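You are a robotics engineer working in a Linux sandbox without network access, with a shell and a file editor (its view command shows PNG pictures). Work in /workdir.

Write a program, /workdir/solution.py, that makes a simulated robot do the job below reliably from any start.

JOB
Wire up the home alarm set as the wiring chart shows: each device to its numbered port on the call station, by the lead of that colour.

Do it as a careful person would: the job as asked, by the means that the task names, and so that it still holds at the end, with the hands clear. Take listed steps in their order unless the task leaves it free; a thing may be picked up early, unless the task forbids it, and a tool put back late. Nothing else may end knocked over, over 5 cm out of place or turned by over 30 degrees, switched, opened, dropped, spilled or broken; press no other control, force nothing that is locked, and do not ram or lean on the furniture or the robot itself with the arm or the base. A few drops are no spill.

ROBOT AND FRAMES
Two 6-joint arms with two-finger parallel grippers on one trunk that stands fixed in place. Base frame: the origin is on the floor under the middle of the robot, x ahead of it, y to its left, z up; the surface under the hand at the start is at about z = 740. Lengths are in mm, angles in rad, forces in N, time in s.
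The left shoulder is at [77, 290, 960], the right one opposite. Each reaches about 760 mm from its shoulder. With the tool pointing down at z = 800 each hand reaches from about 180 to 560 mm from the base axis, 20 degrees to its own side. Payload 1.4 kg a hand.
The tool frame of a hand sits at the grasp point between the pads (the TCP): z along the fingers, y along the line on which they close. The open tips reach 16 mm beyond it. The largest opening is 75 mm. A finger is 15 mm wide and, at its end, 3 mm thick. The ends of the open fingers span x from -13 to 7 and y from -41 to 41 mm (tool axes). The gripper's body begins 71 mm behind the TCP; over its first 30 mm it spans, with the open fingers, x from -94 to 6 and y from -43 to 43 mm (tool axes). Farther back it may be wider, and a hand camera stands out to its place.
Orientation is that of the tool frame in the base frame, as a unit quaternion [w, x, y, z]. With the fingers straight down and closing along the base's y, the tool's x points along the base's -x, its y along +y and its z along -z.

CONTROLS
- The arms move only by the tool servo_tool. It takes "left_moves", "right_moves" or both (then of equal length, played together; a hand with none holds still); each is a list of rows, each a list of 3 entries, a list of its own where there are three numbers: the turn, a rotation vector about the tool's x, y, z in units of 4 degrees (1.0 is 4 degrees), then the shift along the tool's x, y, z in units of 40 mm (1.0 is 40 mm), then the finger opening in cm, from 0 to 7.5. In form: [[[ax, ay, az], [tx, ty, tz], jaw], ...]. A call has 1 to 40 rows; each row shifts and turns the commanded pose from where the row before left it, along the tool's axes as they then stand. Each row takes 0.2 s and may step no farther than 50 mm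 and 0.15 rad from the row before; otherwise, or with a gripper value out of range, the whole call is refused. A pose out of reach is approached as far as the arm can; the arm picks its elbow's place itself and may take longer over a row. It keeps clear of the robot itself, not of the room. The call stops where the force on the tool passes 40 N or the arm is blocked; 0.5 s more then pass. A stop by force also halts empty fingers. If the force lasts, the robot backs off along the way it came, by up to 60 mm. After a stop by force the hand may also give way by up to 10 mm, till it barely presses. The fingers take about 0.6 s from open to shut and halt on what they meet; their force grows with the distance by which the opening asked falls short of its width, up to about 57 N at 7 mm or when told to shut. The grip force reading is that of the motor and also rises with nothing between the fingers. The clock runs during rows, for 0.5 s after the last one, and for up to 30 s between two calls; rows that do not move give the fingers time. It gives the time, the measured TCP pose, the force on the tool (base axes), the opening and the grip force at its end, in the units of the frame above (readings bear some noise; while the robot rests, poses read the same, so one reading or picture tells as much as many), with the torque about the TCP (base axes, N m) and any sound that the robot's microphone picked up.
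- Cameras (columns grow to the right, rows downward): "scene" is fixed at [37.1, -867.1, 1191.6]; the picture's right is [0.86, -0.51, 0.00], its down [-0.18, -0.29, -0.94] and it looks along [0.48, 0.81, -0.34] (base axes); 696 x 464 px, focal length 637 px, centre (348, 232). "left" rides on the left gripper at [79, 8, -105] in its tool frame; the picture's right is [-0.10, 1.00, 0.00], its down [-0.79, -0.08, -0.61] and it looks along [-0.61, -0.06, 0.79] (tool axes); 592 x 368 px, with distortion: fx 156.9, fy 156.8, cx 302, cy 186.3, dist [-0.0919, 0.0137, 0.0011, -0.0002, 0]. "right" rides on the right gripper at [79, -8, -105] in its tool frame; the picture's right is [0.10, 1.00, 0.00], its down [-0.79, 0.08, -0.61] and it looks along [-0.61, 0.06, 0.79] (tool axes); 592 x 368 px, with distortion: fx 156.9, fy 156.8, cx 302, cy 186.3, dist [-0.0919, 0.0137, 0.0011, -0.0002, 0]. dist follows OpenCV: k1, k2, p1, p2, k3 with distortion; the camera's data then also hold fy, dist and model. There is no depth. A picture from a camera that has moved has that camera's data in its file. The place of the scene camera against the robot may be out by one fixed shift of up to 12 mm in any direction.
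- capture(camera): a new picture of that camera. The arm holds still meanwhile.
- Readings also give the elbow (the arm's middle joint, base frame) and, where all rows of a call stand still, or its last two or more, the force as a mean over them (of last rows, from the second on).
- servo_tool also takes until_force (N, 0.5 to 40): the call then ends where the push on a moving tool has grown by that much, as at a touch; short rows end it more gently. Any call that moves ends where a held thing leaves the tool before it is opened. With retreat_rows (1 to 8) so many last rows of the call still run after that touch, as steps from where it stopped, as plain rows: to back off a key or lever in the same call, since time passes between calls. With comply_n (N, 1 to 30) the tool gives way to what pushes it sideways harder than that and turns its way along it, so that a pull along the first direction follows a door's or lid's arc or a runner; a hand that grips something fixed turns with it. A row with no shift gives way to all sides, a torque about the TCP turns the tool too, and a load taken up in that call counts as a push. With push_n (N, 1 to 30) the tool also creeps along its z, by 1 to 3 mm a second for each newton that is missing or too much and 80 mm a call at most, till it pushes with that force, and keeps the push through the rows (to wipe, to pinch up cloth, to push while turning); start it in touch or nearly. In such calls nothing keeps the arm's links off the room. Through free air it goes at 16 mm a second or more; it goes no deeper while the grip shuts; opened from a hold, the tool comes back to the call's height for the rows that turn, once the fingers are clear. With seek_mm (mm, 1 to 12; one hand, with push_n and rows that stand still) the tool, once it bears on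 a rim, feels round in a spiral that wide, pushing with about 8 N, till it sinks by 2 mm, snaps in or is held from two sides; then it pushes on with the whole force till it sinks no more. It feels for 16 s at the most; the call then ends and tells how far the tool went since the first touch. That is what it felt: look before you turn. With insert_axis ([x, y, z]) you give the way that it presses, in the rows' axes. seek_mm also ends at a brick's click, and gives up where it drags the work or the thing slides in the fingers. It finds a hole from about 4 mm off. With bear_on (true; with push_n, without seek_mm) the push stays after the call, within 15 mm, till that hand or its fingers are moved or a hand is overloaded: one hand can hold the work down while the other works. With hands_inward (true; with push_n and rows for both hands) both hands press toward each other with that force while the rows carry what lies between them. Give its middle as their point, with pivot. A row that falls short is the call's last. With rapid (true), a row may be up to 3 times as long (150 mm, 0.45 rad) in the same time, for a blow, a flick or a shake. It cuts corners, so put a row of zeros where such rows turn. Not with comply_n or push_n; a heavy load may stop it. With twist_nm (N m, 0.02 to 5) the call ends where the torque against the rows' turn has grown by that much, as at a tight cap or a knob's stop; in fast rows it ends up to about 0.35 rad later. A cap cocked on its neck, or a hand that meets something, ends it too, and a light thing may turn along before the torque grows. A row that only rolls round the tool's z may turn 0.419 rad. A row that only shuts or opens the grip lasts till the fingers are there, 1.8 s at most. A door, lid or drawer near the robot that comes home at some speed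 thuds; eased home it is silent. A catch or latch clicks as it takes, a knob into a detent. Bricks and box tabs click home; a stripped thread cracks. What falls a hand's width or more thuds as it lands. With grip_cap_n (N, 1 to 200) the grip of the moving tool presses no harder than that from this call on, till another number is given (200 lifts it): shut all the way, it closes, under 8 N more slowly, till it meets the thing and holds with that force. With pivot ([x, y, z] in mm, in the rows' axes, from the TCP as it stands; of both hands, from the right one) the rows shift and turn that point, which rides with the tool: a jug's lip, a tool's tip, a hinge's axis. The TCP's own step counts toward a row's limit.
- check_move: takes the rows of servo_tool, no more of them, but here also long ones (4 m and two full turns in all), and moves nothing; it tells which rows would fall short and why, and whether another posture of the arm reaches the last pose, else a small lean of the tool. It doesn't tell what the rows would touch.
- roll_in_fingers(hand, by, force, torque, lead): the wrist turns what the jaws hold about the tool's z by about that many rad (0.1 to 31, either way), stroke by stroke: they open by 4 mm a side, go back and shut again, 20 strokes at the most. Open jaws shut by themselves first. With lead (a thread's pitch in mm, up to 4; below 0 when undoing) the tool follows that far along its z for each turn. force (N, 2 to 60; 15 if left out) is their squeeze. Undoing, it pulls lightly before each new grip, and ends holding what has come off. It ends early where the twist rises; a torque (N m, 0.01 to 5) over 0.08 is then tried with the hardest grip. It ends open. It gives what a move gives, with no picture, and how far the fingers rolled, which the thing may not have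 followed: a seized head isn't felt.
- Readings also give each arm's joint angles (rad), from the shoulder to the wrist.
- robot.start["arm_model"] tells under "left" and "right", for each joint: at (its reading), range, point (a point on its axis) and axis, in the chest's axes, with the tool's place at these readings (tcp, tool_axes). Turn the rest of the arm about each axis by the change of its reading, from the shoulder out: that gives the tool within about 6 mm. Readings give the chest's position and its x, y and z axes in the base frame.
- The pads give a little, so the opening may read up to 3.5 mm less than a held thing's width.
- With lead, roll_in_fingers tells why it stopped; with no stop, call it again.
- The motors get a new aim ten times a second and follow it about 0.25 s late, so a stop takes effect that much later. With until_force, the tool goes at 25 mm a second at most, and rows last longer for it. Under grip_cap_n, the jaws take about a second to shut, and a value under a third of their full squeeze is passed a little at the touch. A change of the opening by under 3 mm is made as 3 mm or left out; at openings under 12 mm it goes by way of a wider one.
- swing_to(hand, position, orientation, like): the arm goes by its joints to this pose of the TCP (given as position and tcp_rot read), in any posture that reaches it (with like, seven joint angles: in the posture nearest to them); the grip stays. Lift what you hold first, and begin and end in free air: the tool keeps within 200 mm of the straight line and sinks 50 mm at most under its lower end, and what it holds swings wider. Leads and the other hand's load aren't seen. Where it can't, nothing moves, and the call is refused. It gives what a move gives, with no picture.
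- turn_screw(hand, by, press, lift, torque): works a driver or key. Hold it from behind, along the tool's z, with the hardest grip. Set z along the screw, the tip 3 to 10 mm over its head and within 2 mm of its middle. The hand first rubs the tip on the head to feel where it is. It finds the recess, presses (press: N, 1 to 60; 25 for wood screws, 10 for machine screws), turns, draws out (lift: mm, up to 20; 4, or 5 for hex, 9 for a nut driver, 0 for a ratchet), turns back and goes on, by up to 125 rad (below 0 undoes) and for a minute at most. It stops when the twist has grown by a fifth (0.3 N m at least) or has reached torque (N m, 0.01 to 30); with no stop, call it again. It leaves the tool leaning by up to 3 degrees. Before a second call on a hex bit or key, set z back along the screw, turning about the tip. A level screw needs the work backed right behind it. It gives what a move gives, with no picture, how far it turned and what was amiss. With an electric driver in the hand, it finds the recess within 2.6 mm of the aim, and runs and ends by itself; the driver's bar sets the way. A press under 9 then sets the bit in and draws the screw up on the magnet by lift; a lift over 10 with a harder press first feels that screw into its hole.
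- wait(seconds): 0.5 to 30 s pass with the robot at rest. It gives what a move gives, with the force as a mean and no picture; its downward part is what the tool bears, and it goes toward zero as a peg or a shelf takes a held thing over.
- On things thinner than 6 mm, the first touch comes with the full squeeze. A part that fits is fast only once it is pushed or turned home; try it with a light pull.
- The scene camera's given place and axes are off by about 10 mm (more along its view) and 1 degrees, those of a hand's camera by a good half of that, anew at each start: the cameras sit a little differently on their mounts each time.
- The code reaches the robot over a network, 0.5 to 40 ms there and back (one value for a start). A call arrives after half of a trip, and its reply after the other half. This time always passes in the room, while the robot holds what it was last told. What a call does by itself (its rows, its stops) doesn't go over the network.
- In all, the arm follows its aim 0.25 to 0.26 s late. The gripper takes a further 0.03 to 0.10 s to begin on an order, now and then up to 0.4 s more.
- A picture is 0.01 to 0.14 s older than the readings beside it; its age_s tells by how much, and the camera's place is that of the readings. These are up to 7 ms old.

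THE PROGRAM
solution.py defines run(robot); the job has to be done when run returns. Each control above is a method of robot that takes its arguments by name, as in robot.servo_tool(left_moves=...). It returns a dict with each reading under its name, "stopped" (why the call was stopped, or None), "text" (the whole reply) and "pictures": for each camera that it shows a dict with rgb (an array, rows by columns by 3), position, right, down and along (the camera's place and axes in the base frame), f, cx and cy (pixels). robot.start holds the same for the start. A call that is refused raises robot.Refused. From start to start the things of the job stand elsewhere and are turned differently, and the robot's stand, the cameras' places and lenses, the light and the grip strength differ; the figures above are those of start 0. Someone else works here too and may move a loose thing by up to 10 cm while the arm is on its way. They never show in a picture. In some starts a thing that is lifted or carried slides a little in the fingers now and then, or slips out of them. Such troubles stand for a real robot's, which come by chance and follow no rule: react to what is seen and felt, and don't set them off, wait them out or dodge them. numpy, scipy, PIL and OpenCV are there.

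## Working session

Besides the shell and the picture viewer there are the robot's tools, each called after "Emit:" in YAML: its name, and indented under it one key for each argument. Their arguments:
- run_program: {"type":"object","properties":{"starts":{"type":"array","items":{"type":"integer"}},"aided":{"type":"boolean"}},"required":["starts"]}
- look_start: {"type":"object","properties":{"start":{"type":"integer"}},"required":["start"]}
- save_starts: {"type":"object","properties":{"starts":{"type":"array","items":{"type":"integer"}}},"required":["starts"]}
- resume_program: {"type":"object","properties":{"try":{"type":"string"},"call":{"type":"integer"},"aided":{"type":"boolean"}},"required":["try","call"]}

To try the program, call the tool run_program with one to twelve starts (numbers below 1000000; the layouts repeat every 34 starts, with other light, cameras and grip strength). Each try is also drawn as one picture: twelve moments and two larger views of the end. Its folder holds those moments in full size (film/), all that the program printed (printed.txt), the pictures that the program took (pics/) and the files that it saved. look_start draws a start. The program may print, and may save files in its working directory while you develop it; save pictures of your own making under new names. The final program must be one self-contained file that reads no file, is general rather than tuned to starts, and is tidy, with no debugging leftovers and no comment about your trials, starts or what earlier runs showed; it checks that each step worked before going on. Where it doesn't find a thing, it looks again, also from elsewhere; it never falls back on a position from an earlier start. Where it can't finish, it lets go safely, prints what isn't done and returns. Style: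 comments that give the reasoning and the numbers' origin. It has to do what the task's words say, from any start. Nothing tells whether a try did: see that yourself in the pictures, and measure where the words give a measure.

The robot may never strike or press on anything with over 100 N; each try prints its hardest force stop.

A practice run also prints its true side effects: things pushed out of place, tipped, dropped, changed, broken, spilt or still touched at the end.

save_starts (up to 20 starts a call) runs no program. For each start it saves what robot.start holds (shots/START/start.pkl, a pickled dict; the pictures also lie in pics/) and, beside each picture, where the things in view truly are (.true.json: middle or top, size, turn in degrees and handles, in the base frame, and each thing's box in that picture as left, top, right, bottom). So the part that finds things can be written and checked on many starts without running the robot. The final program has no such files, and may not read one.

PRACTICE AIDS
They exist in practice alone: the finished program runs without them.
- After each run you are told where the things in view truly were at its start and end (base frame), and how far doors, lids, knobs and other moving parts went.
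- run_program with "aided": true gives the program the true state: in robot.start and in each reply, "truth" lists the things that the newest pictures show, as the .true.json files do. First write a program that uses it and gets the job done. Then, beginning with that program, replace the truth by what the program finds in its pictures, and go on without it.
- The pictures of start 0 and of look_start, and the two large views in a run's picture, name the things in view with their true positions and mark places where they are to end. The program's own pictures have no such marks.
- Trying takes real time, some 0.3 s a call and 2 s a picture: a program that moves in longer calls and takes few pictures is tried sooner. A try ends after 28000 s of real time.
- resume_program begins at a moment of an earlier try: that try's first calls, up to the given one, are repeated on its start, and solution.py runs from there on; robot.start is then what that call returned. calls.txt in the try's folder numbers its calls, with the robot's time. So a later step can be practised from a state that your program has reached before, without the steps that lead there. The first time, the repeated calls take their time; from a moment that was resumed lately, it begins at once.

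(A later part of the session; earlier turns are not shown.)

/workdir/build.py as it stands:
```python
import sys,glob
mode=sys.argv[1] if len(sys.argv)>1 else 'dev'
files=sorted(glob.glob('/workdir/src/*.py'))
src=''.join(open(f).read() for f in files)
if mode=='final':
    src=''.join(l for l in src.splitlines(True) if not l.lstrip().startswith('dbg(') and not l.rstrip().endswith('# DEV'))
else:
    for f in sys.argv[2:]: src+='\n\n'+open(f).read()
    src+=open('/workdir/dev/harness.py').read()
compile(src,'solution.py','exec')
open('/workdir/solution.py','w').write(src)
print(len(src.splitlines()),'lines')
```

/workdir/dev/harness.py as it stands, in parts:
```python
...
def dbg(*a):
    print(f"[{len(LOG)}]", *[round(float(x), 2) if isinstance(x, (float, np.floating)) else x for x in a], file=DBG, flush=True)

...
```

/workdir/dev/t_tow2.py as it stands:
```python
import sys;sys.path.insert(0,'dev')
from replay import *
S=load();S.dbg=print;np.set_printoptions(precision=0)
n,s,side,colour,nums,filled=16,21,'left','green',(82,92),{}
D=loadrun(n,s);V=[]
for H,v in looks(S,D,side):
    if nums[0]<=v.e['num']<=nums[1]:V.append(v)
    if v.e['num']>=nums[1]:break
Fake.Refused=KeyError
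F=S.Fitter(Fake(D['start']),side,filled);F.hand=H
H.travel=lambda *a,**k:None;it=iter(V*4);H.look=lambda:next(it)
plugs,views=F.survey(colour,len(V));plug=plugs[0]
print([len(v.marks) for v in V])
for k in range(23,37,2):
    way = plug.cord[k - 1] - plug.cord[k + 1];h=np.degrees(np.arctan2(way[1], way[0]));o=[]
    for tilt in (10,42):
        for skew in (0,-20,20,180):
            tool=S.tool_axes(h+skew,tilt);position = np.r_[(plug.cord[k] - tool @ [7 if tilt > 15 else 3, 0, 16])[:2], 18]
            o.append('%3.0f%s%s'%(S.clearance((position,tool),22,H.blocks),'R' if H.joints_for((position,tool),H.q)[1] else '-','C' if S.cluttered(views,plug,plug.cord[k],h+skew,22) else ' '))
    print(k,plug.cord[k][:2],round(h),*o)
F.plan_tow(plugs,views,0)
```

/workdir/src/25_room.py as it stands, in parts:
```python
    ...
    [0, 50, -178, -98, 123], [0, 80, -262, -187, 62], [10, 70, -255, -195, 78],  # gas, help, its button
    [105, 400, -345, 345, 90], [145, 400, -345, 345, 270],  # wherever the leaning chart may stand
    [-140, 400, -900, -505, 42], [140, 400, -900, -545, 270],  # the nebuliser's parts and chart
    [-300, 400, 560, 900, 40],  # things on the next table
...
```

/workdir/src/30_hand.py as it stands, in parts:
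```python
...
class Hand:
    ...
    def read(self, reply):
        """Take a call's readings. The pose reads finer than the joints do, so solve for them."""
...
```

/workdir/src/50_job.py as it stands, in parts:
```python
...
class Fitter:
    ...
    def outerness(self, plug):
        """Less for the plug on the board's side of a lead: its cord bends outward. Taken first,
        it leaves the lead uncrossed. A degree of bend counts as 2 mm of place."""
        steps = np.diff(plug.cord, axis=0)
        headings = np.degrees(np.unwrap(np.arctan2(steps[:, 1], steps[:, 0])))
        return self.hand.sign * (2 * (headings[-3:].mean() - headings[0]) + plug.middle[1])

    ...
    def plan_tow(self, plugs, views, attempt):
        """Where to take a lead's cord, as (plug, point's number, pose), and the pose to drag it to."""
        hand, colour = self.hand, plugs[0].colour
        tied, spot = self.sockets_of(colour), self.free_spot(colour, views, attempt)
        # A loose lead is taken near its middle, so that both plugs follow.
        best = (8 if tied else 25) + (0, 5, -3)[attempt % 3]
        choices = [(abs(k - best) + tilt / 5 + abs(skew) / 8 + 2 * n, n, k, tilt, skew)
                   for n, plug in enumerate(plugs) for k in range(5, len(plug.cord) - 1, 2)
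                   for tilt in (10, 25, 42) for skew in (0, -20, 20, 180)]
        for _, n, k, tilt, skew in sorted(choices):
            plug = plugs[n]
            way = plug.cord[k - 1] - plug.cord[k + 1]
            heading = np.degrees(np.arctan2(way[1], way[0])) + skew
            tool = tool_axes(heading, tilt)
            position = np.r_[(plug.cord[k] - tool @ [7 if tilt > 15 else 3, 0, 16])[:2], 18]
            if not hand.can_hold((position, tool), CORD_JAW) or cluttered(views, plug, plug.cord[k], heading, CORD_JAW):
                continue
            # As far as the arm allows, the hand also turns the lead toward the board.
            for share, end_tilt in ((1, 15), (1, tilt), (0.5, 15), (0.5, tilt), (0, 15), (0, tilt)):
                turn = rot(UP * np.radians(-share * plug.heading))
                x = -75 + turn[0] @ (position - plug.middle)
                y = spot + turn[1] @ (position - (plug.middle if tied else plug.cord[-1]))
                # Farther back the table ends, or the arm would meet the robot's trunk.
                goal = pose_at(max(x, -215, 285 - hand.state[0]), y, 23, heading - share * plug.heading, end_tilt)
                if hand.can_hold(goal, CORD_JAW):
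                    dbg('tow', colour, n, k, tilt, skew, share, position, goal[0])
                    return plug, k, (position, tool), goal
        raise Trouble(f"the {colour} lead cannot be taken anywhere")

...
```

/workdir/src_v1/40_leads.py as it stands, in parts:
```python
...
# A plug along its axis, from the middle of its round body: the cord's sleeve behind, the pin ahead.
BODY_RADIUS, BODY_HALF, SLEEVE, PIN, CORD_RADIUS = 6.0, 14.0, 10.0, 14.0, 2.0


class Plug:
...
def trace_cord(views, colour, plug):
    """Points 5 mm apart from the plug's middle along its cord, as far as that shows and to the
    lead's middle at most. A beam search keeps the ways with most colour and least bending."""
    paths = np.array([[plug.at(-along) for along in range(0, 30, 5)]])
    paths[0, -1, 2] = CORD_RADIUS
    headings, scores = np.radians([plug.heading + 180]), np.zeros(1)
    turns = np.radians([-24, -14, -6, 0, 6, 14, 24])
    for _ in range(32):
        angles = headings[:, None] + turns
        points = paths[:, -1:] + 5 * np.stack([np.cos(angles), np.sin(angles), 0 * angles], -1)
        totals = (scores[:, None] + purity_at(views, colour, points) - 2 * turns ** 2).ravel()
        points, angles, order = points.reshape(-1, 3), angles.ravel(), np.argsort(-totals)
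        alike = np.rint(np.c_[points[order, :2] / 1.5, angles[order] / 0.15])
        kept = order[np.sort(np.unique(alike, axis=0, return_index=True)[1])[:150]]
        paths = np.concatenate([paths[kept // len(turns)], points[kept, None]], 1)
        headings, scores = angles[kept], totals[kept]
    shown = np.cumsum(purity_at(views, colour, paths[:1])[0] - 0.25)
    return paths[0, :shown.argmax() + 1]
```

```bash
cd /workdir; python - <<'E'
p='src/25_room.py';s=open(p).read()
s=s.replace("""    [105, 400, -345, 345, 90], [145, 400, -345, 345, 270],  # wherever the leaning chart may stand
""","""    [120, 400, -345, 345, 45], [140, 400, -345, 345, 90], [160, 400, -345, 345, 270],  # the leaning chart
""")
open(p,'w').write(s)
p='src/40_leads.py';s=open(p).read()
s=s.replace("""as far as that shows and to the
    lead's middle at most. A beam""","""as far as that shows and a little
    past the lead's middle at most. A beam""").replace("for _ in range(32):","for _ in range(MIDDLE):")
s=s.replace("""= 6.0, 14.0, 10.0, 14.0, 2.0
""","""= 6.0, 14.0, 10.0, 14.0, 2.0
MIDDLE = 38  # so many steps of 5 mm lead from a plug's middle to the middle of the 340 mm cord
""")
open(p,'w').write(s)
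p='src/50_job.py';s=open(p).read()
s=s.replace("np.diff(plug.cord, axis=0)","np.diff(plug.cord[:MIDDLE], axis=0)").replace("plug.middle if tied else plug.cord[-1]","plug.middle if tied else plug.cord[:MIDDLE][-1]")
s=s.replace("for k in range(5, len(plug.cord) - 1, 2)","for k in range(5, len(plug.cord) - 4, 2)")
s=s.replace("for skew in (0, -20, 20, 180)]","for skew in (0, -25, 25, 180, 155, -155)]").replace("abs(skew) / 8","abs(skew) / 10")
open(p,'w').write(s)
E
sed -i 's/range(23,37,2)/range(27,42,2)/; s/(0,-20,20,180)/(0,-25,25,180,155,-155)/' dev/t_tow2.py; python dev/t_tow2.py 2>&1 | tail -12; python dev/t_tow.py
```

```text
survey green 6 [(array([239., 320.]), -4, 0.58, 44)]
[15, 8, 8, 8, 3, 13]
27 [108. 347.] -1   0R    0R    0R    0-    0-    0-    4R    4R    0R    0-    0-    0- 
29 [ 98. 346.] 11   0R    0R    0R    0-    0-    0-   10R   14R    0R    0-    0-    0- 
31 [ 89. 343.] 28   0R    0R    0R    0-    0-    3-    0R   22R    0R    0-    0-    0- 
33 [ 80. 337.] 37   0R    0R    0R    0-    0-    0-    0R   12R    0R    0-    0-    4- 
35 [ 73. 330.] 61   0R    0R    0R    0-    0-    0R    0R    0R    0R    0-    0-   17R 
37 [ 70. 321.] 77   0R    0R    8R    0R    0-    0R    0R    0R    0R    7-    0-   23R 
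39 [ 69. 311.] 97   1R    0R    1-    0R    0R    0R    0R    0R    0-   18R    5-    6R 
41 [ 71. 301.] 109   0R    0R    0-    1R    0R    0R    0-    0R    0-    4R    5R    1R 
tow green 0 29 42 0 1 [ 92. 345.  18.] [-184.  356.   23.]
survey blue 2 [(array([ 161., -362.]), -34, 0.94, 44), (array([ 193., -321.]), -34, 0.79, 44)]
4 [205, 501] [np.False_, np.False_]
tow blue 1 27 10 0 1 [  34.86 -324.49   18.  ] [-193.63 -350.31   23.  ]
tow blue 1 29 10 0 1 [  25.22 -321.81   18.  ] [-193.63 -393.42   23.  ]
tow blue 1 21 25 0 1 [  63.62 -329.97   18.  ] [-173.77 -298.91   23.  ]
0.7624876499176025
survey green 6 [(array([239., 320.]), -4, 0.58, 44)]
21 [454] [np.False_]
tow green 0 29 42 0 1 [ 92.71 345.68  18.  ] [-183.73  356.32   23.  ]
tow green 0 29 42 0 1 [ 92.71 345.68  18.  ] [-183.73  396.32   23.  ]
tow green 0 29 42 0 1 [ 92.71 345.68  18.  ] [-183.73  316.32   23.  ]
1.096205711364746
survey green 2 [(array([180., 306.]), 38, 0.78, 44)]
19 [-28] [np.False_]
tow green 0 33 42 0 0 [ 37.75 306.03  18.  ] [-188.29  319.06   23.  ]
tow green 0 33 42 0 0 [ 37.75 306.03  18.  ] [-188.29  359.06   23.  ]
tow green 0 33 42 0 0.5 [ 37.75 306.03  18.  ] [-188.29  283.01   23.  ]
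0.713076114654541
survey blue 2 [(array([ -10., -253.]), -71, 0.95, 44)]
10 [-17] [np.False_]
tow blue 0 25 10 0 1 [ -99.97 -237.96   18.  ] [-117.76 -404.99   23.  ]
tow blue 0 25 10 0 0.5 [ -99.97 -237.96   18.  ] [-156.62 -404.94   23.  ]
tow blue 0 25 10 0 1 [ -99.97 -237.96   18.  ] [-117.76 -364.99   23.  ]
0.9026107788085938
```

```bash
cd /workdir; python build.py dev
```

```text
1136 lines
```

Emit:
run_program:
  starts: [4,10,19,21,17,20]
  aided: true

```text
start 4: the program ran to its end; ended at 946 s after 695 calls; force stops 5, the hardest at 40 N; side effects: none; picture: runs/017_start4/film.png
truly, at the start (base frame, mm): green lead middle [573.0, 373.0, 745.0]; green plug middle [666.0, 407.0, 746.0], turned -70.0 degrees; green plug middle [684.0, 358.0, 746.0], turned -70.0 degrees; red lead middle [513.0, 378.0, 743.0]; red plug middle [616.0, 344.0, 746.0], turned -122.0 degrees; red plug middle [589.0, 300.0, 746.0], turned -122.0 degrees; yellow lead middle [273.0, -361.0, 741.0]; yellow plug middle [375.0, -323.0, 746.0], turned -83.0 degrees; yellow plug middle [381.0, -375.0, 746.0], turned -83.0 degrees; blue lead middle [558.0, -307.0, 743.0]; blue plug middle [669.0, -324.0, 746.0], turned -126.0 degrees; blue plug middle [639.0, -366.0, 746.0], turned -126.0 degrees; chestnut bar middle [495.0, 680.0, 748.0], turned -2.0 degrees
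truly, at the end (base frame, mm): green lead middle [387.0, 128.0, 766.0]; green plug middle [463.0, 22.0, 774.0], turned -90.0 degrees; green plug middle [456.0, 237.0, 775.0], turned -87.0 degrees; red lead middle [367.0, 109.0, 759.0]; red plug middle [463.0, 66.0, 774.0], turned -90.0 degrees; red plug middle [463.0, 150.0, 774.0], turned -90.0 degrees; yellow lead middle [366.0, -98.0, 758.0]; yellow plug middle [463.0, -138.0, 774.0], turned -90.0 degrees; yellow plug middle [463.0, -66.0, 774.0], turned -90.0 degrees; blue lead middle [387.0, -122.0, 765.0]; blue plug middle [463.0, -225.0, 774.0], turned -90.0 degrees; blue plug middle [463.0, -22.0, 774.0], turned -90.0 degrees; medicine cup middle [370.0, -540.0, 760.0], turned -90.0 degrees; mist baffle middle [475.0, -530.0, 754.0], turned -90.0 degrees; air filter middle [395.0, -640.0, 754.0], turned -90.0 degrees; chestnut bar middle [495.0, 680.0, 748.0], turned -2.0 degrees
Not done: green plug in door

start 10: the program ran to its end; ended at 635 s after 489 calls; force stops 0; side effects: none; picture: runs/017_start10/film.png
truly, at the start (base frame, mm): green lead middle [493.0, 485.0, 743.0]; green plug middle [598.0, 455.0, 746.0], turned -120.0 degrees; green plug middle [572.0, 410.0, 746.0], turned -120.0 degrees; red lead middle [369.0, 388.0, 743.0]; red plug middle [477.0, 403.0, 746.0], turned -96.0 degrees; red plug middle [472.0, 351.0, 746.0], turned -96.0 degrees; yellow lead middle [468.0, -312.0, 743.0]; yellow plug middle [558.0, -251.0, 746.0], turned -69.0 degrees; yellow plug middle [577.0, -300.0, 746.0], turned -69.0 degrees; blue lead middle [602.0, -297.0, 743.0]; blue plug middle [674.0, -217.0, 746.0], turned -90.0 degrees; blue plug middle [674.0, -269.0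, 746.0], turned -90.0 degrees; medicine cup middle [370.0, -490.0, 760.0], turned -90.0 degrees; air filter middle [395.0, -590.0, 754.0], turned -90.0 degrees; mist baffle middle [475.0, -480.0, 754.0], turned -90.0 degrees
truly, at the end (base frame, mm): green lead middle [380.0, 182.0, 770.0]; green plug middle [463.0, 72.0, 774.0], turned -90.0 degrees; green plug middle [463.0, 288.0, 774.0], turned -90.0 degrees; red lead middle [368.0, 162.0, 759.0]; red plug middle [463.0, 116.0, 774.0], turned -90.0 degrees; red plug middle [463.0, 200.0, 774.0], turned -90.0 degrees; yellow lead middle [366.0, -52.0, 758.0]; yellow plug middle [463.0, -88.0, 774.0], turned -90.0 degrees; yellow plug middle [463.0, -16.0, 774.0], turned -89.0 degrees; blue lead middle [391.0, -71.0, 774.0]; blue plug middle [463.0, -175.0, 774.0], turned -90.0 degrees; blue plug middle [463.0, 28.0, 774.0], turned -89.0 degrees; medicine cup middle [370.0, -490.0, 760.0], turned -90.0 degrees; mist baffle middle [475.0, -480.0, 754.0], turned -90.0 degrees; air filter middle [395.0, -590.0, 754.0], turned -90.0 degrees
the green lead cannot be taken anywhere; trying again
All eight plugs are home.

start 19: the program ran to its end; ended at 578 s after 444 calls; force stops 0; side effects: none; picture: runs/017_start19/film.png
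truly, at the start (base frame, mm): green lead middle [581.0, 283.0, 743.0]; green plug middle [656.0, 309.0, 746.0], turned -51.0 degrees; green plug middle [689.0, 269.0, 746.0], turned -51.0 degrees; red lead middle [320.0, 243.0, 743.0]; red plug middle [426.0, 272.0, 746.0], turned -89.0 degrees; red plug middle [427.0, 220.0, 746.0], turned -89.0 degrees; yellow lead middle [271.0, -250.0, 741.0]; yellow plug middle [377.0, -273.0, 746.0], turned -115.0 degrees; yellow plug middle [355.0, -320.0, 746.0], turned -115.0 degrees; blue lead middle [611.0, -366.0, 743.0]; chestnut bar middle [495.0, 680.0, 748.0], turned -2.0 degrees; wiring chart middle [728.0, -114.0, 873.0], turned -82.0 degrees
truly, at the end (base frame, mm): green lead middle [380.0, 135.0, 767.0]; green plug middle [463.0, 238.0, 774.0], turned -90.0 degrees; green plug middle [463.0, 22.0, 774.0], turned -90.0 degrees; red lead middle [368.0, 108.0, 758.0]; red plug middle [463.0, 66.0, 774.0], turned -90.0 degrees; red plug middle [463.0, 150.0, 774.0], turned -90.0 degrees; yellow lead middle [367.0, -99.0, 759.0]; yellow plug middle [463.0, -138.0, 774.0], turned -90.0 degrees; yellow plug middle [463.0, -66.0, 774.0], turned -90.0 degrees; blue lead middle [384.0, -124.0, 766.0]; blue plug middle [463.0, -225.0, 774.0], turned -90.0 degrees; blue plug middle [463.0, -22.0, 774.0], turned -90.0 degrees; medicine cup middle [370.0, -540.0, 760.0], turned -90.0 degrees; mist baffle middle [475.0, -530.0, 754.0], turned -90.0 degrees; air filter middle [395.0, -640.0, 754.0], turned -90.0 degrees; chestnut bar middle [495.0, 680.0, 748.0], turned -2.0 degrees
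the green lead cannot be taken anywhere; trying again
the green lead cannot be taken anywhere; trying again
the left hand did not get to its place (None); trying again
the left hand cannot reach [-79. 328.  85.]
All eight plugs are home.

start 21: the program ran to its end; ended at 424 s after 333 calls; force stops 0; side effects: none; picture: runs/017_start21/film.png
truly, at the start (base frame, mm): green lead middle [609.0, 305.0, 743.0]; green plug middle [714.0, 321.0, 746.0], turned -91.0 degrees; green plug middle [713.0, 269.0, 746.0], turned -91.0 degrees; red lead middle [406.0, 391.0, 743.0]; red plug middle [511.0, 363.0, 746.0], turned -119.0 degrees; red plug middle [486.0, 317.0, 746.0], turned -119.0 degrees; yellow lead middle [297.0, -344.0, 742.0]; yellow plug middle [395.0, -296.0, 746.0], turned -78.0 degrees; yellow plug middle [406.0, -347.0, 746.0], turned -78.0 degrees; blue lead middle [452.0, -419.0, 743.0]; blue plug middle [552.0, -376.0, 746.0], turned -81.0 degrees; blue plug middle [561.0, -427.0, 746.0], turned -81.0 degrees; chestnut bar middle [495.0, 680.0, 748.0], turned -2.0 degrees
truly, at the end (base frame, mm): green lead middle [384.0, 130.0, 767.0]; green plug middle [463.0, 22.0, 774.0], turned -90.0 degrees; green plug middle [463.0, 238.0, 774.0], turned -90.0 degrees; red lead middle [367.0, 108.0, 758.0]; red plug middle [463.0, 66.0, 774.0], turned -90.0 degrees; red plug middle [463.0, 150.0, 774.0], turned -90.0 degrees; yellow lead middle [366.0, -101.0, 758.0]; yellow plug middle [463.0, -138.0, 774.0], turned -90.0 degrees; yellow plug middle [463.0, -66.0, 774.0], turned -90.0 degrees; blue lead middle [385.0, -123.0, 766.0]; blue plug middle [463.0, -225.0, 774.0], turned -90.0 degrees; blue plug middle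 [463.0, -22.0, 774.0], turned -90.0 degrees; medicine cup middle [370.0, -540.0, 760.0], turned -90.0 degrees; mist baffle middle [475.0, -530.0, 754.0], turned -90.0 degrees; air filter middle [395.0, -640.0, 754.0], turned -90.0 degrees; chestnut bar middle [495.0, 680.0, 748.0], turned -2.0 degrees
All eight plugs are home.

start 17: the program ran to its end; ended at 469 s after 369 calls; force stops 0; side effects: none; picture: runs/017_start17/film.png
truly, at the start (base frame, mm): green lead middle [529.0, 367.0, 743.0]; green plug middle [633.0, 399.0, 746.0], turned -87.0 degrees; green plug middle [636.0, 347.0, 746.0], turned -87.0 degrees; red lead middle [378.0, 398.0, 743.0]; red plug middle [479.0, 356.0, 746.0], turned -127.0 degrees; red plug middle [445.0, 313.0, 746.0], turned -127.0 degrees; yellow lead middle [321.0, -297.0, 743.0]; yellow plug middle [430.0, -300.0, 746.0], turned -105.0 degrees; yellow plug middle [416.0, -350.0, 746.0], turned -105.0 degrees; blue lead middle [588.0, -390.0, 743.0]; blue plug middle [697.0, -384.0, 746.0], turned -101.0 degrees; blue plug middle [687.0, -435.0, 746.0], turned -101.0 degrees; medicine cup middle [370.0, -540.0, 760.0], turned -90.0 degrees; air filter middle [395.0, -640.0, 754.0], turned -90.0 degrees; mist baffle middle [475.0, -530.0, 754.0], turned -90.0 degrees; chestnut bar middle [495.0, 680.0, 748.0], turned -2.0 degrees
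truly, at the end (base frame, mm): green lead middle [386.0, 130.0, 766.0]; green plug middle [463.0, 22.0, 774.0], turned -90.0 degrees; green plug middle [463.0, 238.0, 774.0], turned -90.0 degrees; red lead middle [367.0, 109.0, 759.0]; red plug middle [463.0, 66.0, 774.0], turned -90.0 degrees; red plug middle [463.0, 150.0, 774.0], turned -90.0 degrees; yellow lead middle [366.0, -102.0, 758.0]; yellow plug middle [463.0, -138.0, 774.0], turned -90.0 degrees; yellow plug middle [463.0, -66.0, 774.0], turned -90.0 degrees; blue lead middle [385.0, -123.0, 766.0]; blue plug middle [463.0, -225.0, 774.0], turned -90.0 degrees; blue plug middle [463.0, -22.0, 774.0], turned -90.0 degrees; medicine cup middle [370.0, -540.0, 760.0], turned -90.0 degrees; mist baffle middle [475.0, -530.0, 754.0], turned -90.0 degrees; air filter middle [395.0, -640.0, 754.0], turned -90.0 degrees; chestnut bar middle [495.0, 680.0, 748.0], turned -2.0 degrees
All eight plugs are home.

start 20: the program ran to its end; ended at 729 s after 602 calls; force stops 1, the hardest at 40 N; side effects: none; picture: runs/017_start20/film.png
truly, at the start (base frame, mm): green lead middle [588.0, 270.0, 743.0]; green plug middle [693.0, 247.0, 746.0], turned -113.0 degrees; green plug middle [672.0, 199.0, 746.0], turned -113.0 degrees; red lead middle [433.0, 207.0, 743.0]; red plug middle [531.0, 254.0, 746.0], turned -78.0 degrees; yellow lead middle [288.0, -293.0, 742.0]; yellow plug middle [397.0, -285.0, 746.0], turned -99.0 degrees; yellow plug middle [388.0, -336.0, 746.0], turned -99.0 degrees; blue lead middle [461.0, -397.0, 743.0]; blue plug middle [563.0, -439.0, 746.0], turned -128.0 degrees; blue plug middle [530.0, -479.0, 746.0], turned -128.0 degrees; chestnut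 bar middle [495.0, 580.0, 748.0], turned -2.0 degrees; balm box middle [620.0, 580.0, 749.0], turned 2.0 degrees
truly, at the end (base frame, mm): green lead middle [376.0, 41.0, 762.0]; green plug middle [450.0, -70.0, 746.0], turned 34.0 degrees; green plug middle [463.0, 138.0, 774.0], turned -90.0 degrees; red lead middle [368.0, 9.0, 759.0]; red plug middle [463.0, -34.0, 774.0], turned -90.0 degrees; red plug middle [463.0, 50.0, 774.0], turned -90.0 degrees; yellow lead middle [388.0, -163.0, 756.0]; yellow plug middle [463.0, -166.0, 774.0], turned -90.0 degrees; yellow plug middle [463.0, -238.0, 774.0], turned -90.0 degrees; blue lead middle [385.0, -223.0, 766.0]; blue plug middle [463.0, -325.0, 774.0], turned -90.0 degrees; blue plug middle [463.0, -122.0, 774.0], turned -90.0 degrees; medicine cup middle [370.0, -640.0, 760.0], turned -90.0 degrees; chestnut bar middle [495.0, 580.0, 748.0], turned -2.0 degrees; mist baffle middle [475.0, -630.0, 754.0], turned -90.0 degrees; air filter middle [395.0, -740.0, 754.0], turned -90.0 degrees
the pin has missed the port 1 socket; trying again
the left hand has no clear way to [109. 407.  88.]; trying again
the left hand has no clear way to [-60. -23.  95.]; trying again
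the left hand has no clear way to [-60. -23.  95.]; trying again
the left hand has no clear way to [-60. -23.  95.]; trying again
the left hand has no clear way to [-60. -23.  95.]; trying again
the left hand has no clear way to [-60. -23.  95.]; trying again
the left hand has no clear way to [-60. -23.  95.]; trying again
the left hand has no clear way to [-60. -23.  95.]; trying again
the right hand did not get to its place (stopped in row 4 (right hand): the force on the tool passed its limit at 40 N (the readings are from after the stop); the commanded pose is now the measured one); trying again
the plug does not go into the gas socket; trying again
the left hand has no clear way to [-60. -23.  95.]; trying again
the left hand has no clear way to [-60. -23.  95.]; trying again
the left hand has no clear way to [-60. -23.  95.]; trying again
the left hand has no clear way to [-60. -23.  95.]; trying again
the left hand has no clear way to [-60. -23.  95.]; trying again
the left hand has no clear way to [-60. -23.  95.]; trying again
the left hand has no clear way to [-60. -23.  95.]; trying again
the left hand has no clear way to [-60. -23.  95.]; trying again
the left hand has no clear way to [-60. -23.  95.]; trying again
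the left hand has no clear way to [-60. -23.  95.]; trying again
the left hand has no clear way to [-60. -23.  95.]; trying again
the left hand has no clear way to [-60. -23.  95.]; trying again
the left hand has no clear way to [-60. -23.  95.]; trying again
the left hand has no clear way to [-60. -23.  95.]; trying again
the left hand has no clear way to [-60. -23.  95.]; trying again
the left hand has no clear way to [-60. -23.  95.]; trying again
Not done: green plug in port 2
```

```bash
cd /workdir; python dev/sum.py 17
```

```text
4: 13:tow r 31:tow r 51:tow r S S 125:tow g 142:tow g 160:tow g 197:stop(blocked) 198:MISS 205:stop(blocked) 206:stop(blocked) 206:nosnap 208:stop(blocked) 208:nosnap 210:stop(blocked) 210:nosnap 215:gap5.3/0.88 220:nosnap 222:stop(blocked) 222:nosnap 224:stop(blocked) 224:nosnap 229:gap5.8/0.84 234:nosnap 236:stop(blocked) 236:nosnap 238:stop(blocked) 238:nosnap 243:gap6.1/0.94 248:nosnap 250:stop(blocked) 250:nosnap 252:stop(blocked) 252:nosnap 257:gap6.3/0.88 S S S 351:tow b 367:tow b 385:tow b 421:stop(blocked) 422:MISS 429:stop(blocked) 430:stop(blocked) S S 467:gap2.2/0.96 469:gap7.3/0.8 474:stop(blocked) 474:nosnap 476:stop(blocked) 476:nosnap 478:stop(blocked) 478:nosnap 483:gap8.2/0.86 488:stop(blocked) 488:nosnap 490:stop(blocked) 490:nosnap 492:stop(blocked) 492:nosnap 497:gap7.8/0.9 502:nosnap 504:stop(blocked) 504:nosnap 506:stop(blocked) 506:nosnap 511:gap8.9/0.86 516:stop(blocked) 516:nosnap 518:stop(blocked) 518:nosnap 520:stop(blocked) 520:nosnap 525:gap8.2/0.93 530:stop(blocked) 530:nosnap 532:stop(blocked) 532:nosnap 534:stop(blocked) 534:nosnap 539:gap9.8/0.8 544:stop(force) 544:nosnap 546:stop(force) 546:nosnap 548:stop(force) 548:nosnap 553:gap9.4/0.67 558:stop(blocked) 558:nosnap 560:stop(blocked) 560:nosnap 562:stop(blocked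) 562:nosnap 567:gap9.5/0.88 574:gap2.6/1.01 585:gap9.0/0.89 590:stop(blocked) 590:nosnap 592:stop(blocked) 592:nosnap 594:stop(blocked) 594:nosnap 599:gap8.7/0.84 604:stop(blocked) 604:nosnap 606:stop(blocked) 606:nosnap 608:stop(blocked) 608:nosnap 613:gap10.3/0.68 618:stop(blocked) 618:nosnap 620:stop(blocked) 620:nosnap 622:stop(blocked) 622:nosnap 627:gap9.5/0.94 632:nosnap 634:stop(blocked) 634:nosnap 636:stop(blocked) 636:nosnap 641:gap7.9/0.83 646:stop(blocked) 646:nosnap 648:stop(blocked) 648:nosnap 650:stop(blocked) 650:nosnap 655:gap8.0/0.8 660:stop(blocked) 660:nosnap 662:stop(blocked) 662:nosnap 664:stop(blocked) 664:nosnap 669:gap9.7/0.78 674:stop(! servo_tool stopped in row 7 (left hand): the held thing left the tool; the commanded pos) 674:nosnap 676:stop(force) 676:nosnap 678:stop(force) 678:nosnap 683:gap8.3/0.91 (695 calls)
10: 13:tow r 51:stop(blocked) S S 89:tow g 105:tow g 123:tow g 161:stop(blocked) S 188:MISS 202:stop(blocked) 202:nosnap 204:stop(blocked) 204:nosnap 206:stop(blocked) 206:nosnap 211:gap2.3/-0.01 213:gap1.4/-0.16 225:<the green lead cannot be taken anywhere> 240:tow g 257:tow g S 313:tow y S S 386:tow b 401:tow b S S (489 calls)
17: S 42:tow r S 86:tow g 122:MISS 130:stop(blocked) S 157:nosnap S S S 241:tow b 257:tow b 275:tow b 316:stop(blocked) S S (369 calls)
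19: S S 71:tow g 112:stop(blocked) S 119:<the green lead cannot be taken anywhere> 124:<the green lead cannot be taken anywhere> 131:tow g 141:<the left hand did not get to its place (None)> 143:<the left hand cannot reach [-79. 328.  85.]> S S 210:tow b 226:tow b 244:tow b 281:MISS 295:stop(blocked) S 322:nosnap S 336:gap3.0/0.7 341:stop(blocked) 341:nosnap 343:stop(blocked) 343:nosnap 345:stop(blocked) 345:nosnap 360:tow g 409:nosnap S 439:gap2.1/1.01 (444 calls)
20: 13:tow r S 76:nosnap 77:<the pin has missed the port 1 socket> 85:gap3.0/0.0 87:gap3.2/-0.0 S 118:tow g 118:<the left hand has no clear way to [109. 407.  88.]> 125:tow g S 195:nosnap 197:nosnap 199:nosnap 204:gap2.9/-0.0 204:<the left hand has no clear way to [-60. -23.  95.]> 209:gap2.8/-0.0 209:<the left hand has no clear way to [-60. -23.  95.]> 214:gap2.9/-0.0 219:gap0.0/-0.0 224:gap1.9/-0.0 229:gap1.7/-0.0 234:gap-2.7/-0.0 253:stop(force) 253:<the right hand did not get to its place (stopped in row 4 (right hand): the force on the tool passed its limit at 40 N (the readings are from after the stop); the commanded pose is now the measured one)> 283:stop(blocked) 284:MISS 291:stop(blocked) 292:MISS 303:stop(blocked) 304:MISS 305:<the plug does not go into the gas socket> 313:gap-9.6/0.01 315:gap-1.1/-0.0 342:stop(blocked) 343:stop(blocked) S 350:tow y S 392:gap2.2/0.99 396:tow b 430:stop(blocked) 431:stop(blocked) S 464:MISS 474:MISS S 498:gap0.5/-0.0 503:gap0.9/-0.0 508:gap1.8/-0.0 513:gap-2.7/-0.0 518:gap2.5/-0.01 523:gap2.3/-0.0 528:gap0.4/-0.0 533:gap2.5/-0.0 554:gap1.9/0.0 559:gap3.0/-0.0 564:gap0.1/-0.0 569:gap2.6/-0.01 574:gap2.7/-0.0 579:gap1.7/-0.0 584:gap3.0/-0.0 589:gap1.6/-0.01 (602 calls)
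21: 13:tow r S S 97:tow g 136:stop(blocked) 137:MISS 145:stop(blocked) S S S S 246:tow b 282:stop(blocked) S S (333 calls)
ctl mean [-0.  -0.1  0.1] sd [1.6 1.4 1.6] max [4.7 5.4 6.6]
```

```bash
cd /workdir; cat > dev/aim.py <<'E'
import sys,glob,re;import numpy as np
for n in sys.argv[1:]:
  for d in sorted(glob.glob('/workdir/runs/%03d_*'%int(n))):
    L=open(d+'/dbg.txt').read().splitlines()
    for i,l in enumerate(L):
        if ' held [' in l: held=l.split('held')[1]
        if 'AIMED' in l:
            R=[x for x in L[i+1:i+14] if '!' not in x];v=lambda x:x[x.index('[',2):x.index(']',6)+1].replace('  ',' ')
            try:
                out='MISS' if 'MISS' in R[2] else 'snap' if R[2].endswith('True') else 'nosnap'
                if out!='snap' or 'all' in sys.argv[0]: print(d.split('_start')[1],l.split()[0],l.split('AIMED')[1].split('[')[0],v(l),v(R[0]),v(R[1]),out,v(R[2]) if out=='MISS' else v(R[3]),'held',held)
            except Exception as e: pass
E
cp dev/aim.py dev/aimall.py; python dev/aimall.py 17 | cut -c1-130
```

```text
10 [48]  smoke  [-3.4 -0.  1.7] [ 1.4 -0. -1.3] [10.7 0.3 4.3] snap [14.7 0.3 0.8] held  [  8.1  -0.  -14.3] -0.27
10 [77]  port 1  [-4.3 0.6 1.2] [ 2.3 1. -0.4] [8.9 0.8 2. ] snap [16.6 0.8 -0.8] held  [ 16.1  -0.  -11.7] 0.54
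10 [158]  door  [-5.7 -0.2 1.2] [ 2. -0.7 0.2] [ 9.5 -1.1 5.3] snap [13.4 -1.  0.6] held  [ 15.   -0.  -10.6] -0.01
10 [185]  port 2  [-2.7 0.6 1.4] [ 2.3 0.8 -0.3] [5.5 1.2 1.9] MISS [2.8 0.6 0.4] held  [  7.9   0.  -13.8] -0.46
10 [199]  port 2  [-5.5 3.3 1.5] [2.6 0.5 2.8] [5.8 1.3 4.4] nosnap [ 4.5 0.4 -6.5] held  [  7.9   0.  -13.8] -0.46
10 [294]  port 2  [-3.8 0.7 3. ] [ 3.5 0.1 -0.5] [6.8 0.6 1.8] snap [17.8 0.5 -0.6] held  [ 15.6   0.  -13.2] -0.08
10 [347]  gas  [-4.7 -0.2 2.1] [ 2.6 -0.7 -0.1] [10.9 -3.1 3.3] snap [14.8 -1.3 0.4] held  [ 13.5  -0.  -11.6] 0.15
10 [374]  port 4  [-4.2 0.5 2.3] [ 2.1 -0.7 -1.2] [11.5 -3.7 1.2] snap [15. -0.9 -1.8] held  [ 14.7  -0.  -12.7] 0.18
10 [435]  help  [-4.5 -1.1 1.9] [ 2.4 -0.2 -0.5] [11.2 -2.9 4. ] snap [15.2 -0.6 0.1] held  [ 13.4   0.  -11.8] -0.06
10 [462]  port 3  [-4.3 0.5 2.8] [ 2.1 0.1 -0.8] [10.8 -4.3 1.7] snap [14. -0.7 -0.3] held  [ 11.1   0.  -12.5] -0.28
17 [30]  smoke  [-4.1 -0.9 2.7] [1.3 1.1 0.1] [9.5 1.2 2.7] snap [13.1 0.8 0.5] held  [ 10.9   0.  -11.2] -0.17
17 [74]  port 1  [-5.  0.6 1.6] [ 1.7 0.4 -2.1] [10.2 1.6 1.3] snap [14.3 0.8 -0.9] held  [ 12.8  -0.  -11.2] 0.32
17 [119]  door  [-3.4 -0.  1.8] [-1.  1.5 -2.8] [ 2.3 2. -0.1] MISS [-0.7 1.4 -2.5] held  [ 15.6   0.  -11.3] 0.44
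17 [127]  door  [-3.7 -0.4 3.8] [1.3 1.6 0.3] [9.5 2. 4. ] snap [13.4 1.3 -0.2] held  [ 15.6   0.  -11.3] 0.44
17 [154]  port 2  [-3.1 -0.9 2.5] [ 2.3 0.5 -0.5] [10.2 2.1 3.1] nosnap [10.7 0.8 1. ] held  [ 16.7   0.  -11.3] 0.86
17 [196]  gas  [-5.2 0.  0.8] [ 2.4 -2.9 -1.4] [ 6.9 -4.6 1.7] snap [15.3 -3.6 -0.8] held  [ 14.1  -0.  -12.2] 0.18
17 [229]  port 4  [-7.6 -2.5 -1.9] [ 2.7 -2. -1.4] [ 5.8 -4.8 1. ] snap [16.6 -1.8 -2.4] held  [ 12.1  -0.  -12.4] 0.16
17 [313]  help  [-3.7 -0.6 2.3] [ 3.7 -2.  0.1] [ 9.1 -3.7 4.8] snap [16. -1.7 0.3] held  [ 18.9   0.  -11.8] 1.29
17 [342]  port 3  [-3.4 0.3 2. ] [ 2.5 -1.1 -1.5] [ 7. -3.2 0.4] snap [16.3 -0.5 -1.4] held  [  7.9  -0.  -13.2] -0.15
19 [32]  smoke  [-3.  0.9 1.7] [ 2.  1.5 -0.8] [7.7 3.3 2.3] snap [15.3 2.8 -0.1] held  [  6.5   0.  -13.3] -0.9
19 [59]  port 1  [-2.6 0.9 1.2] [ 2.5 0.4 -0.1] [7.4 1.7 2.3] snap [15.  1.  0.1] held  [ 15.3  -0.  -10.8] 0.05
19 [109]  door  [-0.6 -0.7 4.8] [ 2.4 3.5 -1. ] [8.2 3.1 3.5] snap [14.7 2.1 -0.1] held  [ 10.5   0.  -15.5] -0.3
19 [171]  gas  [-3.4 0.1 2.1] [ 2.1 -0.5 -1.1] [ 7.8 -1.2 3.2] snap [14.7 -0.6 0. ] held  [  4.5  -0.  -16.8] -0.79
19 [198]  port 4  [-5.5 0.3 1.4] [ 2.6 0.3 -1.6] [ 7.6 -0.9 0.7] snap [15.1 -0.1 -1.2] held  [ 12.7   0.  -12.8] -0.04
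19 [278]  help  [-4.4 0.8 2.5] [ 0.1 -0.5 -2.3] [ 3.4 -0.2 0.2] MISS [ 0.3 -0.2 -2.2] held  [  6.9  -0.  -17. ] -0.25
19 [292]  help  [-1.7 0.3 6.6] [ 0.8 -1.9 0.4] [ 7.8 -2.9 5.1] snap [14.7 -2.8 0.3] held  [  6.9  -0.  -17. ] -0.25
19 [319]  port 3  [-3.6 -0.2 1.5] [ 2.5 -0.7 -0.3] [ 5.7 -1.6 1.8] nosnap [ 9.9 -0.3 0.8] held  [  6.9  -0.  -17.1] -0.72
19 [406]  port 2  [-2.6 -0.8 2.4] [ 4.6 1.3 -0.7] [10.4 3.7 2.9] nosnap [11.4 2.4 1.7] held  [ 16.8   0.  -10.5] 0.06
20 [46]  smoke  [-3.6 0.5 1.3] [ 1.9 -0. -0.3] [10.8 1.1 2.9] snap [14.6 0.2 0.1] held  [ 13.9  -0.  -10.8] 0.29
20 [73]  port 1  [-3.4 -0.  2.5] [ 2.8 -1.2 1.3] [6.6 1.1 4.3] nosnap [ 3.5 -0.6 1.6] held  [ 14.6   0.  -14. ] -0.27
20 [106]  port 1  [-3.9 -0.2 2.6] [2.4 0.3 0.4] [11.4 2.7 4.1] snap [15.  0.6 1.5] held  [ 13.   -0.  -10.5] 0.18
20 [159]  door  [-2.7 -0.  2.2] [ 0.8 0.3 -0.7] [10.2 0.6 2.1] snap [14.2 0. -0.5] held  [ 12.5  -0.  -10.9] -0.18
20 [192]  port 2  [-3.9 -0. -0.5] [4.4 1.3 4.7] [8.6 3.6 6.7] nosnap [5. 1.6 4.9] held  [  8.2   0.  -13.5] -0.55
20 [281]  gas  [-7.7 0.4 -0.4] [ 3.1 -2.2 -0.2] [ 5.3 -2.8 0.2] MISS [ 4.9 -2.4 -0.1] held  [ 11.5  -0.  -11.9] 0.22
20 [289]  gas  [-3.7 0.7 4.9] [1.2 0.6 0.8] [ 5.2 0.2 -0. ] MISS [ 4.8 0.5 -0.5] held  [ 11.5  -0.  -11.9] 0.22
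20 [301]  gas  [-4.6 -0.1 -1.3] [ 1.1 -1.4 -4.5] [ 1.4 -1.3 -4. ] MISS [ 0.8 -0.9 -4.4] held  [ 11.5  -0.  -11.9] 0.22
20 [340]  gas  [-4.7 1.1 2.8] [ 1.3 -2.3 -1.6] [ 6.9 -2.1 -0.6] snap [13.1 -1.8 -1.7] held  [ 10.2  -0.  -12.3] 0.22
20 [384]  port 4  [-3.4 -0.9 1.7] [ 2.5 -0.3 -1.1] [10.4 -2.4 2.6] snap [15. -0.6 -0.9] held  [ 13.4   0.  -12.4] -0.36
20 [428]  help  [-4.7 0.8 1.5] [ 2.8 -0. -0.6] [5.7 0.2 0.4] snap [14.9 0.2 -0.4] held  [ 16.4  -0.  -11.6] 0.79
20 [461]  port 3  [-5.3 -1.2 0.1] [ 1. -1. -1.7] [ 4.6 -3.  0.7] MISS [ 1.8 -0.6 -1.7] held  [ 13.4   0.  -12.1] -0.2
20 [471]  port 3  [-3.5 -0.  4.4] [ 1.8 -1. -0.5] [ 5.3 -3.4 2.3] MISS [ 2.4 -0.8 0. ] held  [ 13.4   0.  -12.1] -0.2
20 [481]  port 3  [-2.9 1.1 -0.9] [ 3. -3. -3.3] [ 7. -5.6 0.3] snap [15.8 -3.8 -2.4] held  [ 13.4   0.  -12.1] -0.2
21 [50]  smoke  [-3.2 -0.3 1.9] [ 1.3 1. -1.6] [6.9 1.9 2.4] snap [14.1 1.5 -1.4] held  [ 16.1  -0.  -11.3] 0.42
21 [79]  port 1  [-3.1 -0.9 2.6] [ 1.3 -0.1 -0. ] [9.9 1.7 3.3] snap [13.4 -0.  0.4] held  [ 13.1  -0.  -11.4] 0.26
21 [134]  door  [-4.2 0.2 2.6] [ 0.2 0.2 -2.5] [ 3.8 0.8 -0.8] MISS [ 3.3 0.1 -1.4] held  [ 15.8  -0.  -11.1] 0.78
21 [142]  door  [-2.7 -0.8 4.5] [1.8 1.3 1.1] [8. 1.7 3.3] snap [15.  1.4 0.6] held  [ 15.8  -0.  -11.1] 0.78
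21 [171]  port 2  [-3.6 -1.1 2.1] [ 3.3 1.7 -1.1] [7.8 3.9 2. ] snap [15.9 2. -0.4] held  [ 10.7   0.  -11.7] 0.0
21 [207]  gas  [-3.  0.2 1.9] [ 1.7 0.1 -0.1] [ 9.8 -1.7 3.3] snap [14.4 -0.1 0.3] held  [ 11.2   0.  -13.3] -0.09
21 [234]  port 4  [-5.1 -0.  1. ] [ 2.  0. -1.3] [10.6 -2.4 2.8] snap [14.4 -0.2 -0.2] held  [ 14.1   0.  -12.2] -0.04
21 [279]  help  [-4.4 0.  2.5] [ 1.7 0.1 -0.4] [ 7.1 -0.7 3.1] snap [13.7 0.7 0.2] held  [ 15.1   0.  -11.8] 0.45
21 [306]  port 3  [-4.6 -0.9 1.7] [ 2.7 -0. -0.7] [ 8.2 -2.8 1.9] snap [15. -0.4 -0.3] held  [ 10.1  -0.  -12.7] -0.47
4 [86]  smoke  [-4.8 -1.1 1.3] [0.8 1.1 0.3] [9.2 2.4 3.3] snap [12.8 0.8 0.5] held  [  8.7   0.  -13.2] -0.03
4 [113]  port 1  [-4.7 1.  1. ] [ 3.  0.8 -0.6] [11.3 3.7 2.8] snap [15.5 1.  0. ] held  [ 12.8  -0.  -11.7] 0.28
4 [195]  door  [-3.3 0.9 2.8] [ 1.5 -0.2 -0.5] [ 4.5 -0.3 0.6] MISS [ 4. -0.6 0.2] held  [ 16.5  -0.  -11.4] 0.23
4 [203]  door  [-5. -0.7 3.8] [1.7 1.9 0.2] [8.5 2.3 1.4] nosnap [10.4 2.2 -1.5] held  [ 16.5  -0.  -11.4] 0.23
4 [278]  port 2  [-1.5 0.4 2.9] [3.3 0.4 0.7] [9.6 3.5 3.9] snap [16.5 1.  1.7] held  [ 16.8  -0.  -10.8] 0.14
4 [314]  gas  [-2.8 -0.7 1.9] [ 1.6 -0.6 0.1] [ 9.5 -0.5 2.5] snap [13.7 -0.4 0.5] held  [  5.5   0.  -12.3] -1.19
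4 [341]  port 4  [-4.3 -0.8 1.6] [ 1.1 -0.1 -1. ] [ 9.3 -1.1 0.9] snap [13.5 -0.2 -0.9] held  [  6.6  -0.  -13. ] -0.37
4 [419]  help  [-5.2 0.6 2.3] [ 1.3 -0.4 -2. ] [ 3.4 -0.2 -1.3] MISS [ 2.4 0.4 -1.9] held  [  6.8  -0.  -13.3] -0.6
4 [427]  help  [-2.6 -0.9 5.1] [ 1. -0.7 -0.9] [ 6.8 -1. -0.2] snap [13.3 -1. -1. ] held  [  6.8  -0.  -13.3] -0.6
4 [454]  port 3  [-4.5 -0.8 1.6] [ 3.6 0.3 -0.6] [ 8.8 -0.8 1.6] snap [16.1 0. -0.1] held  [ 15.5   0.  -11.7] 0.77
```

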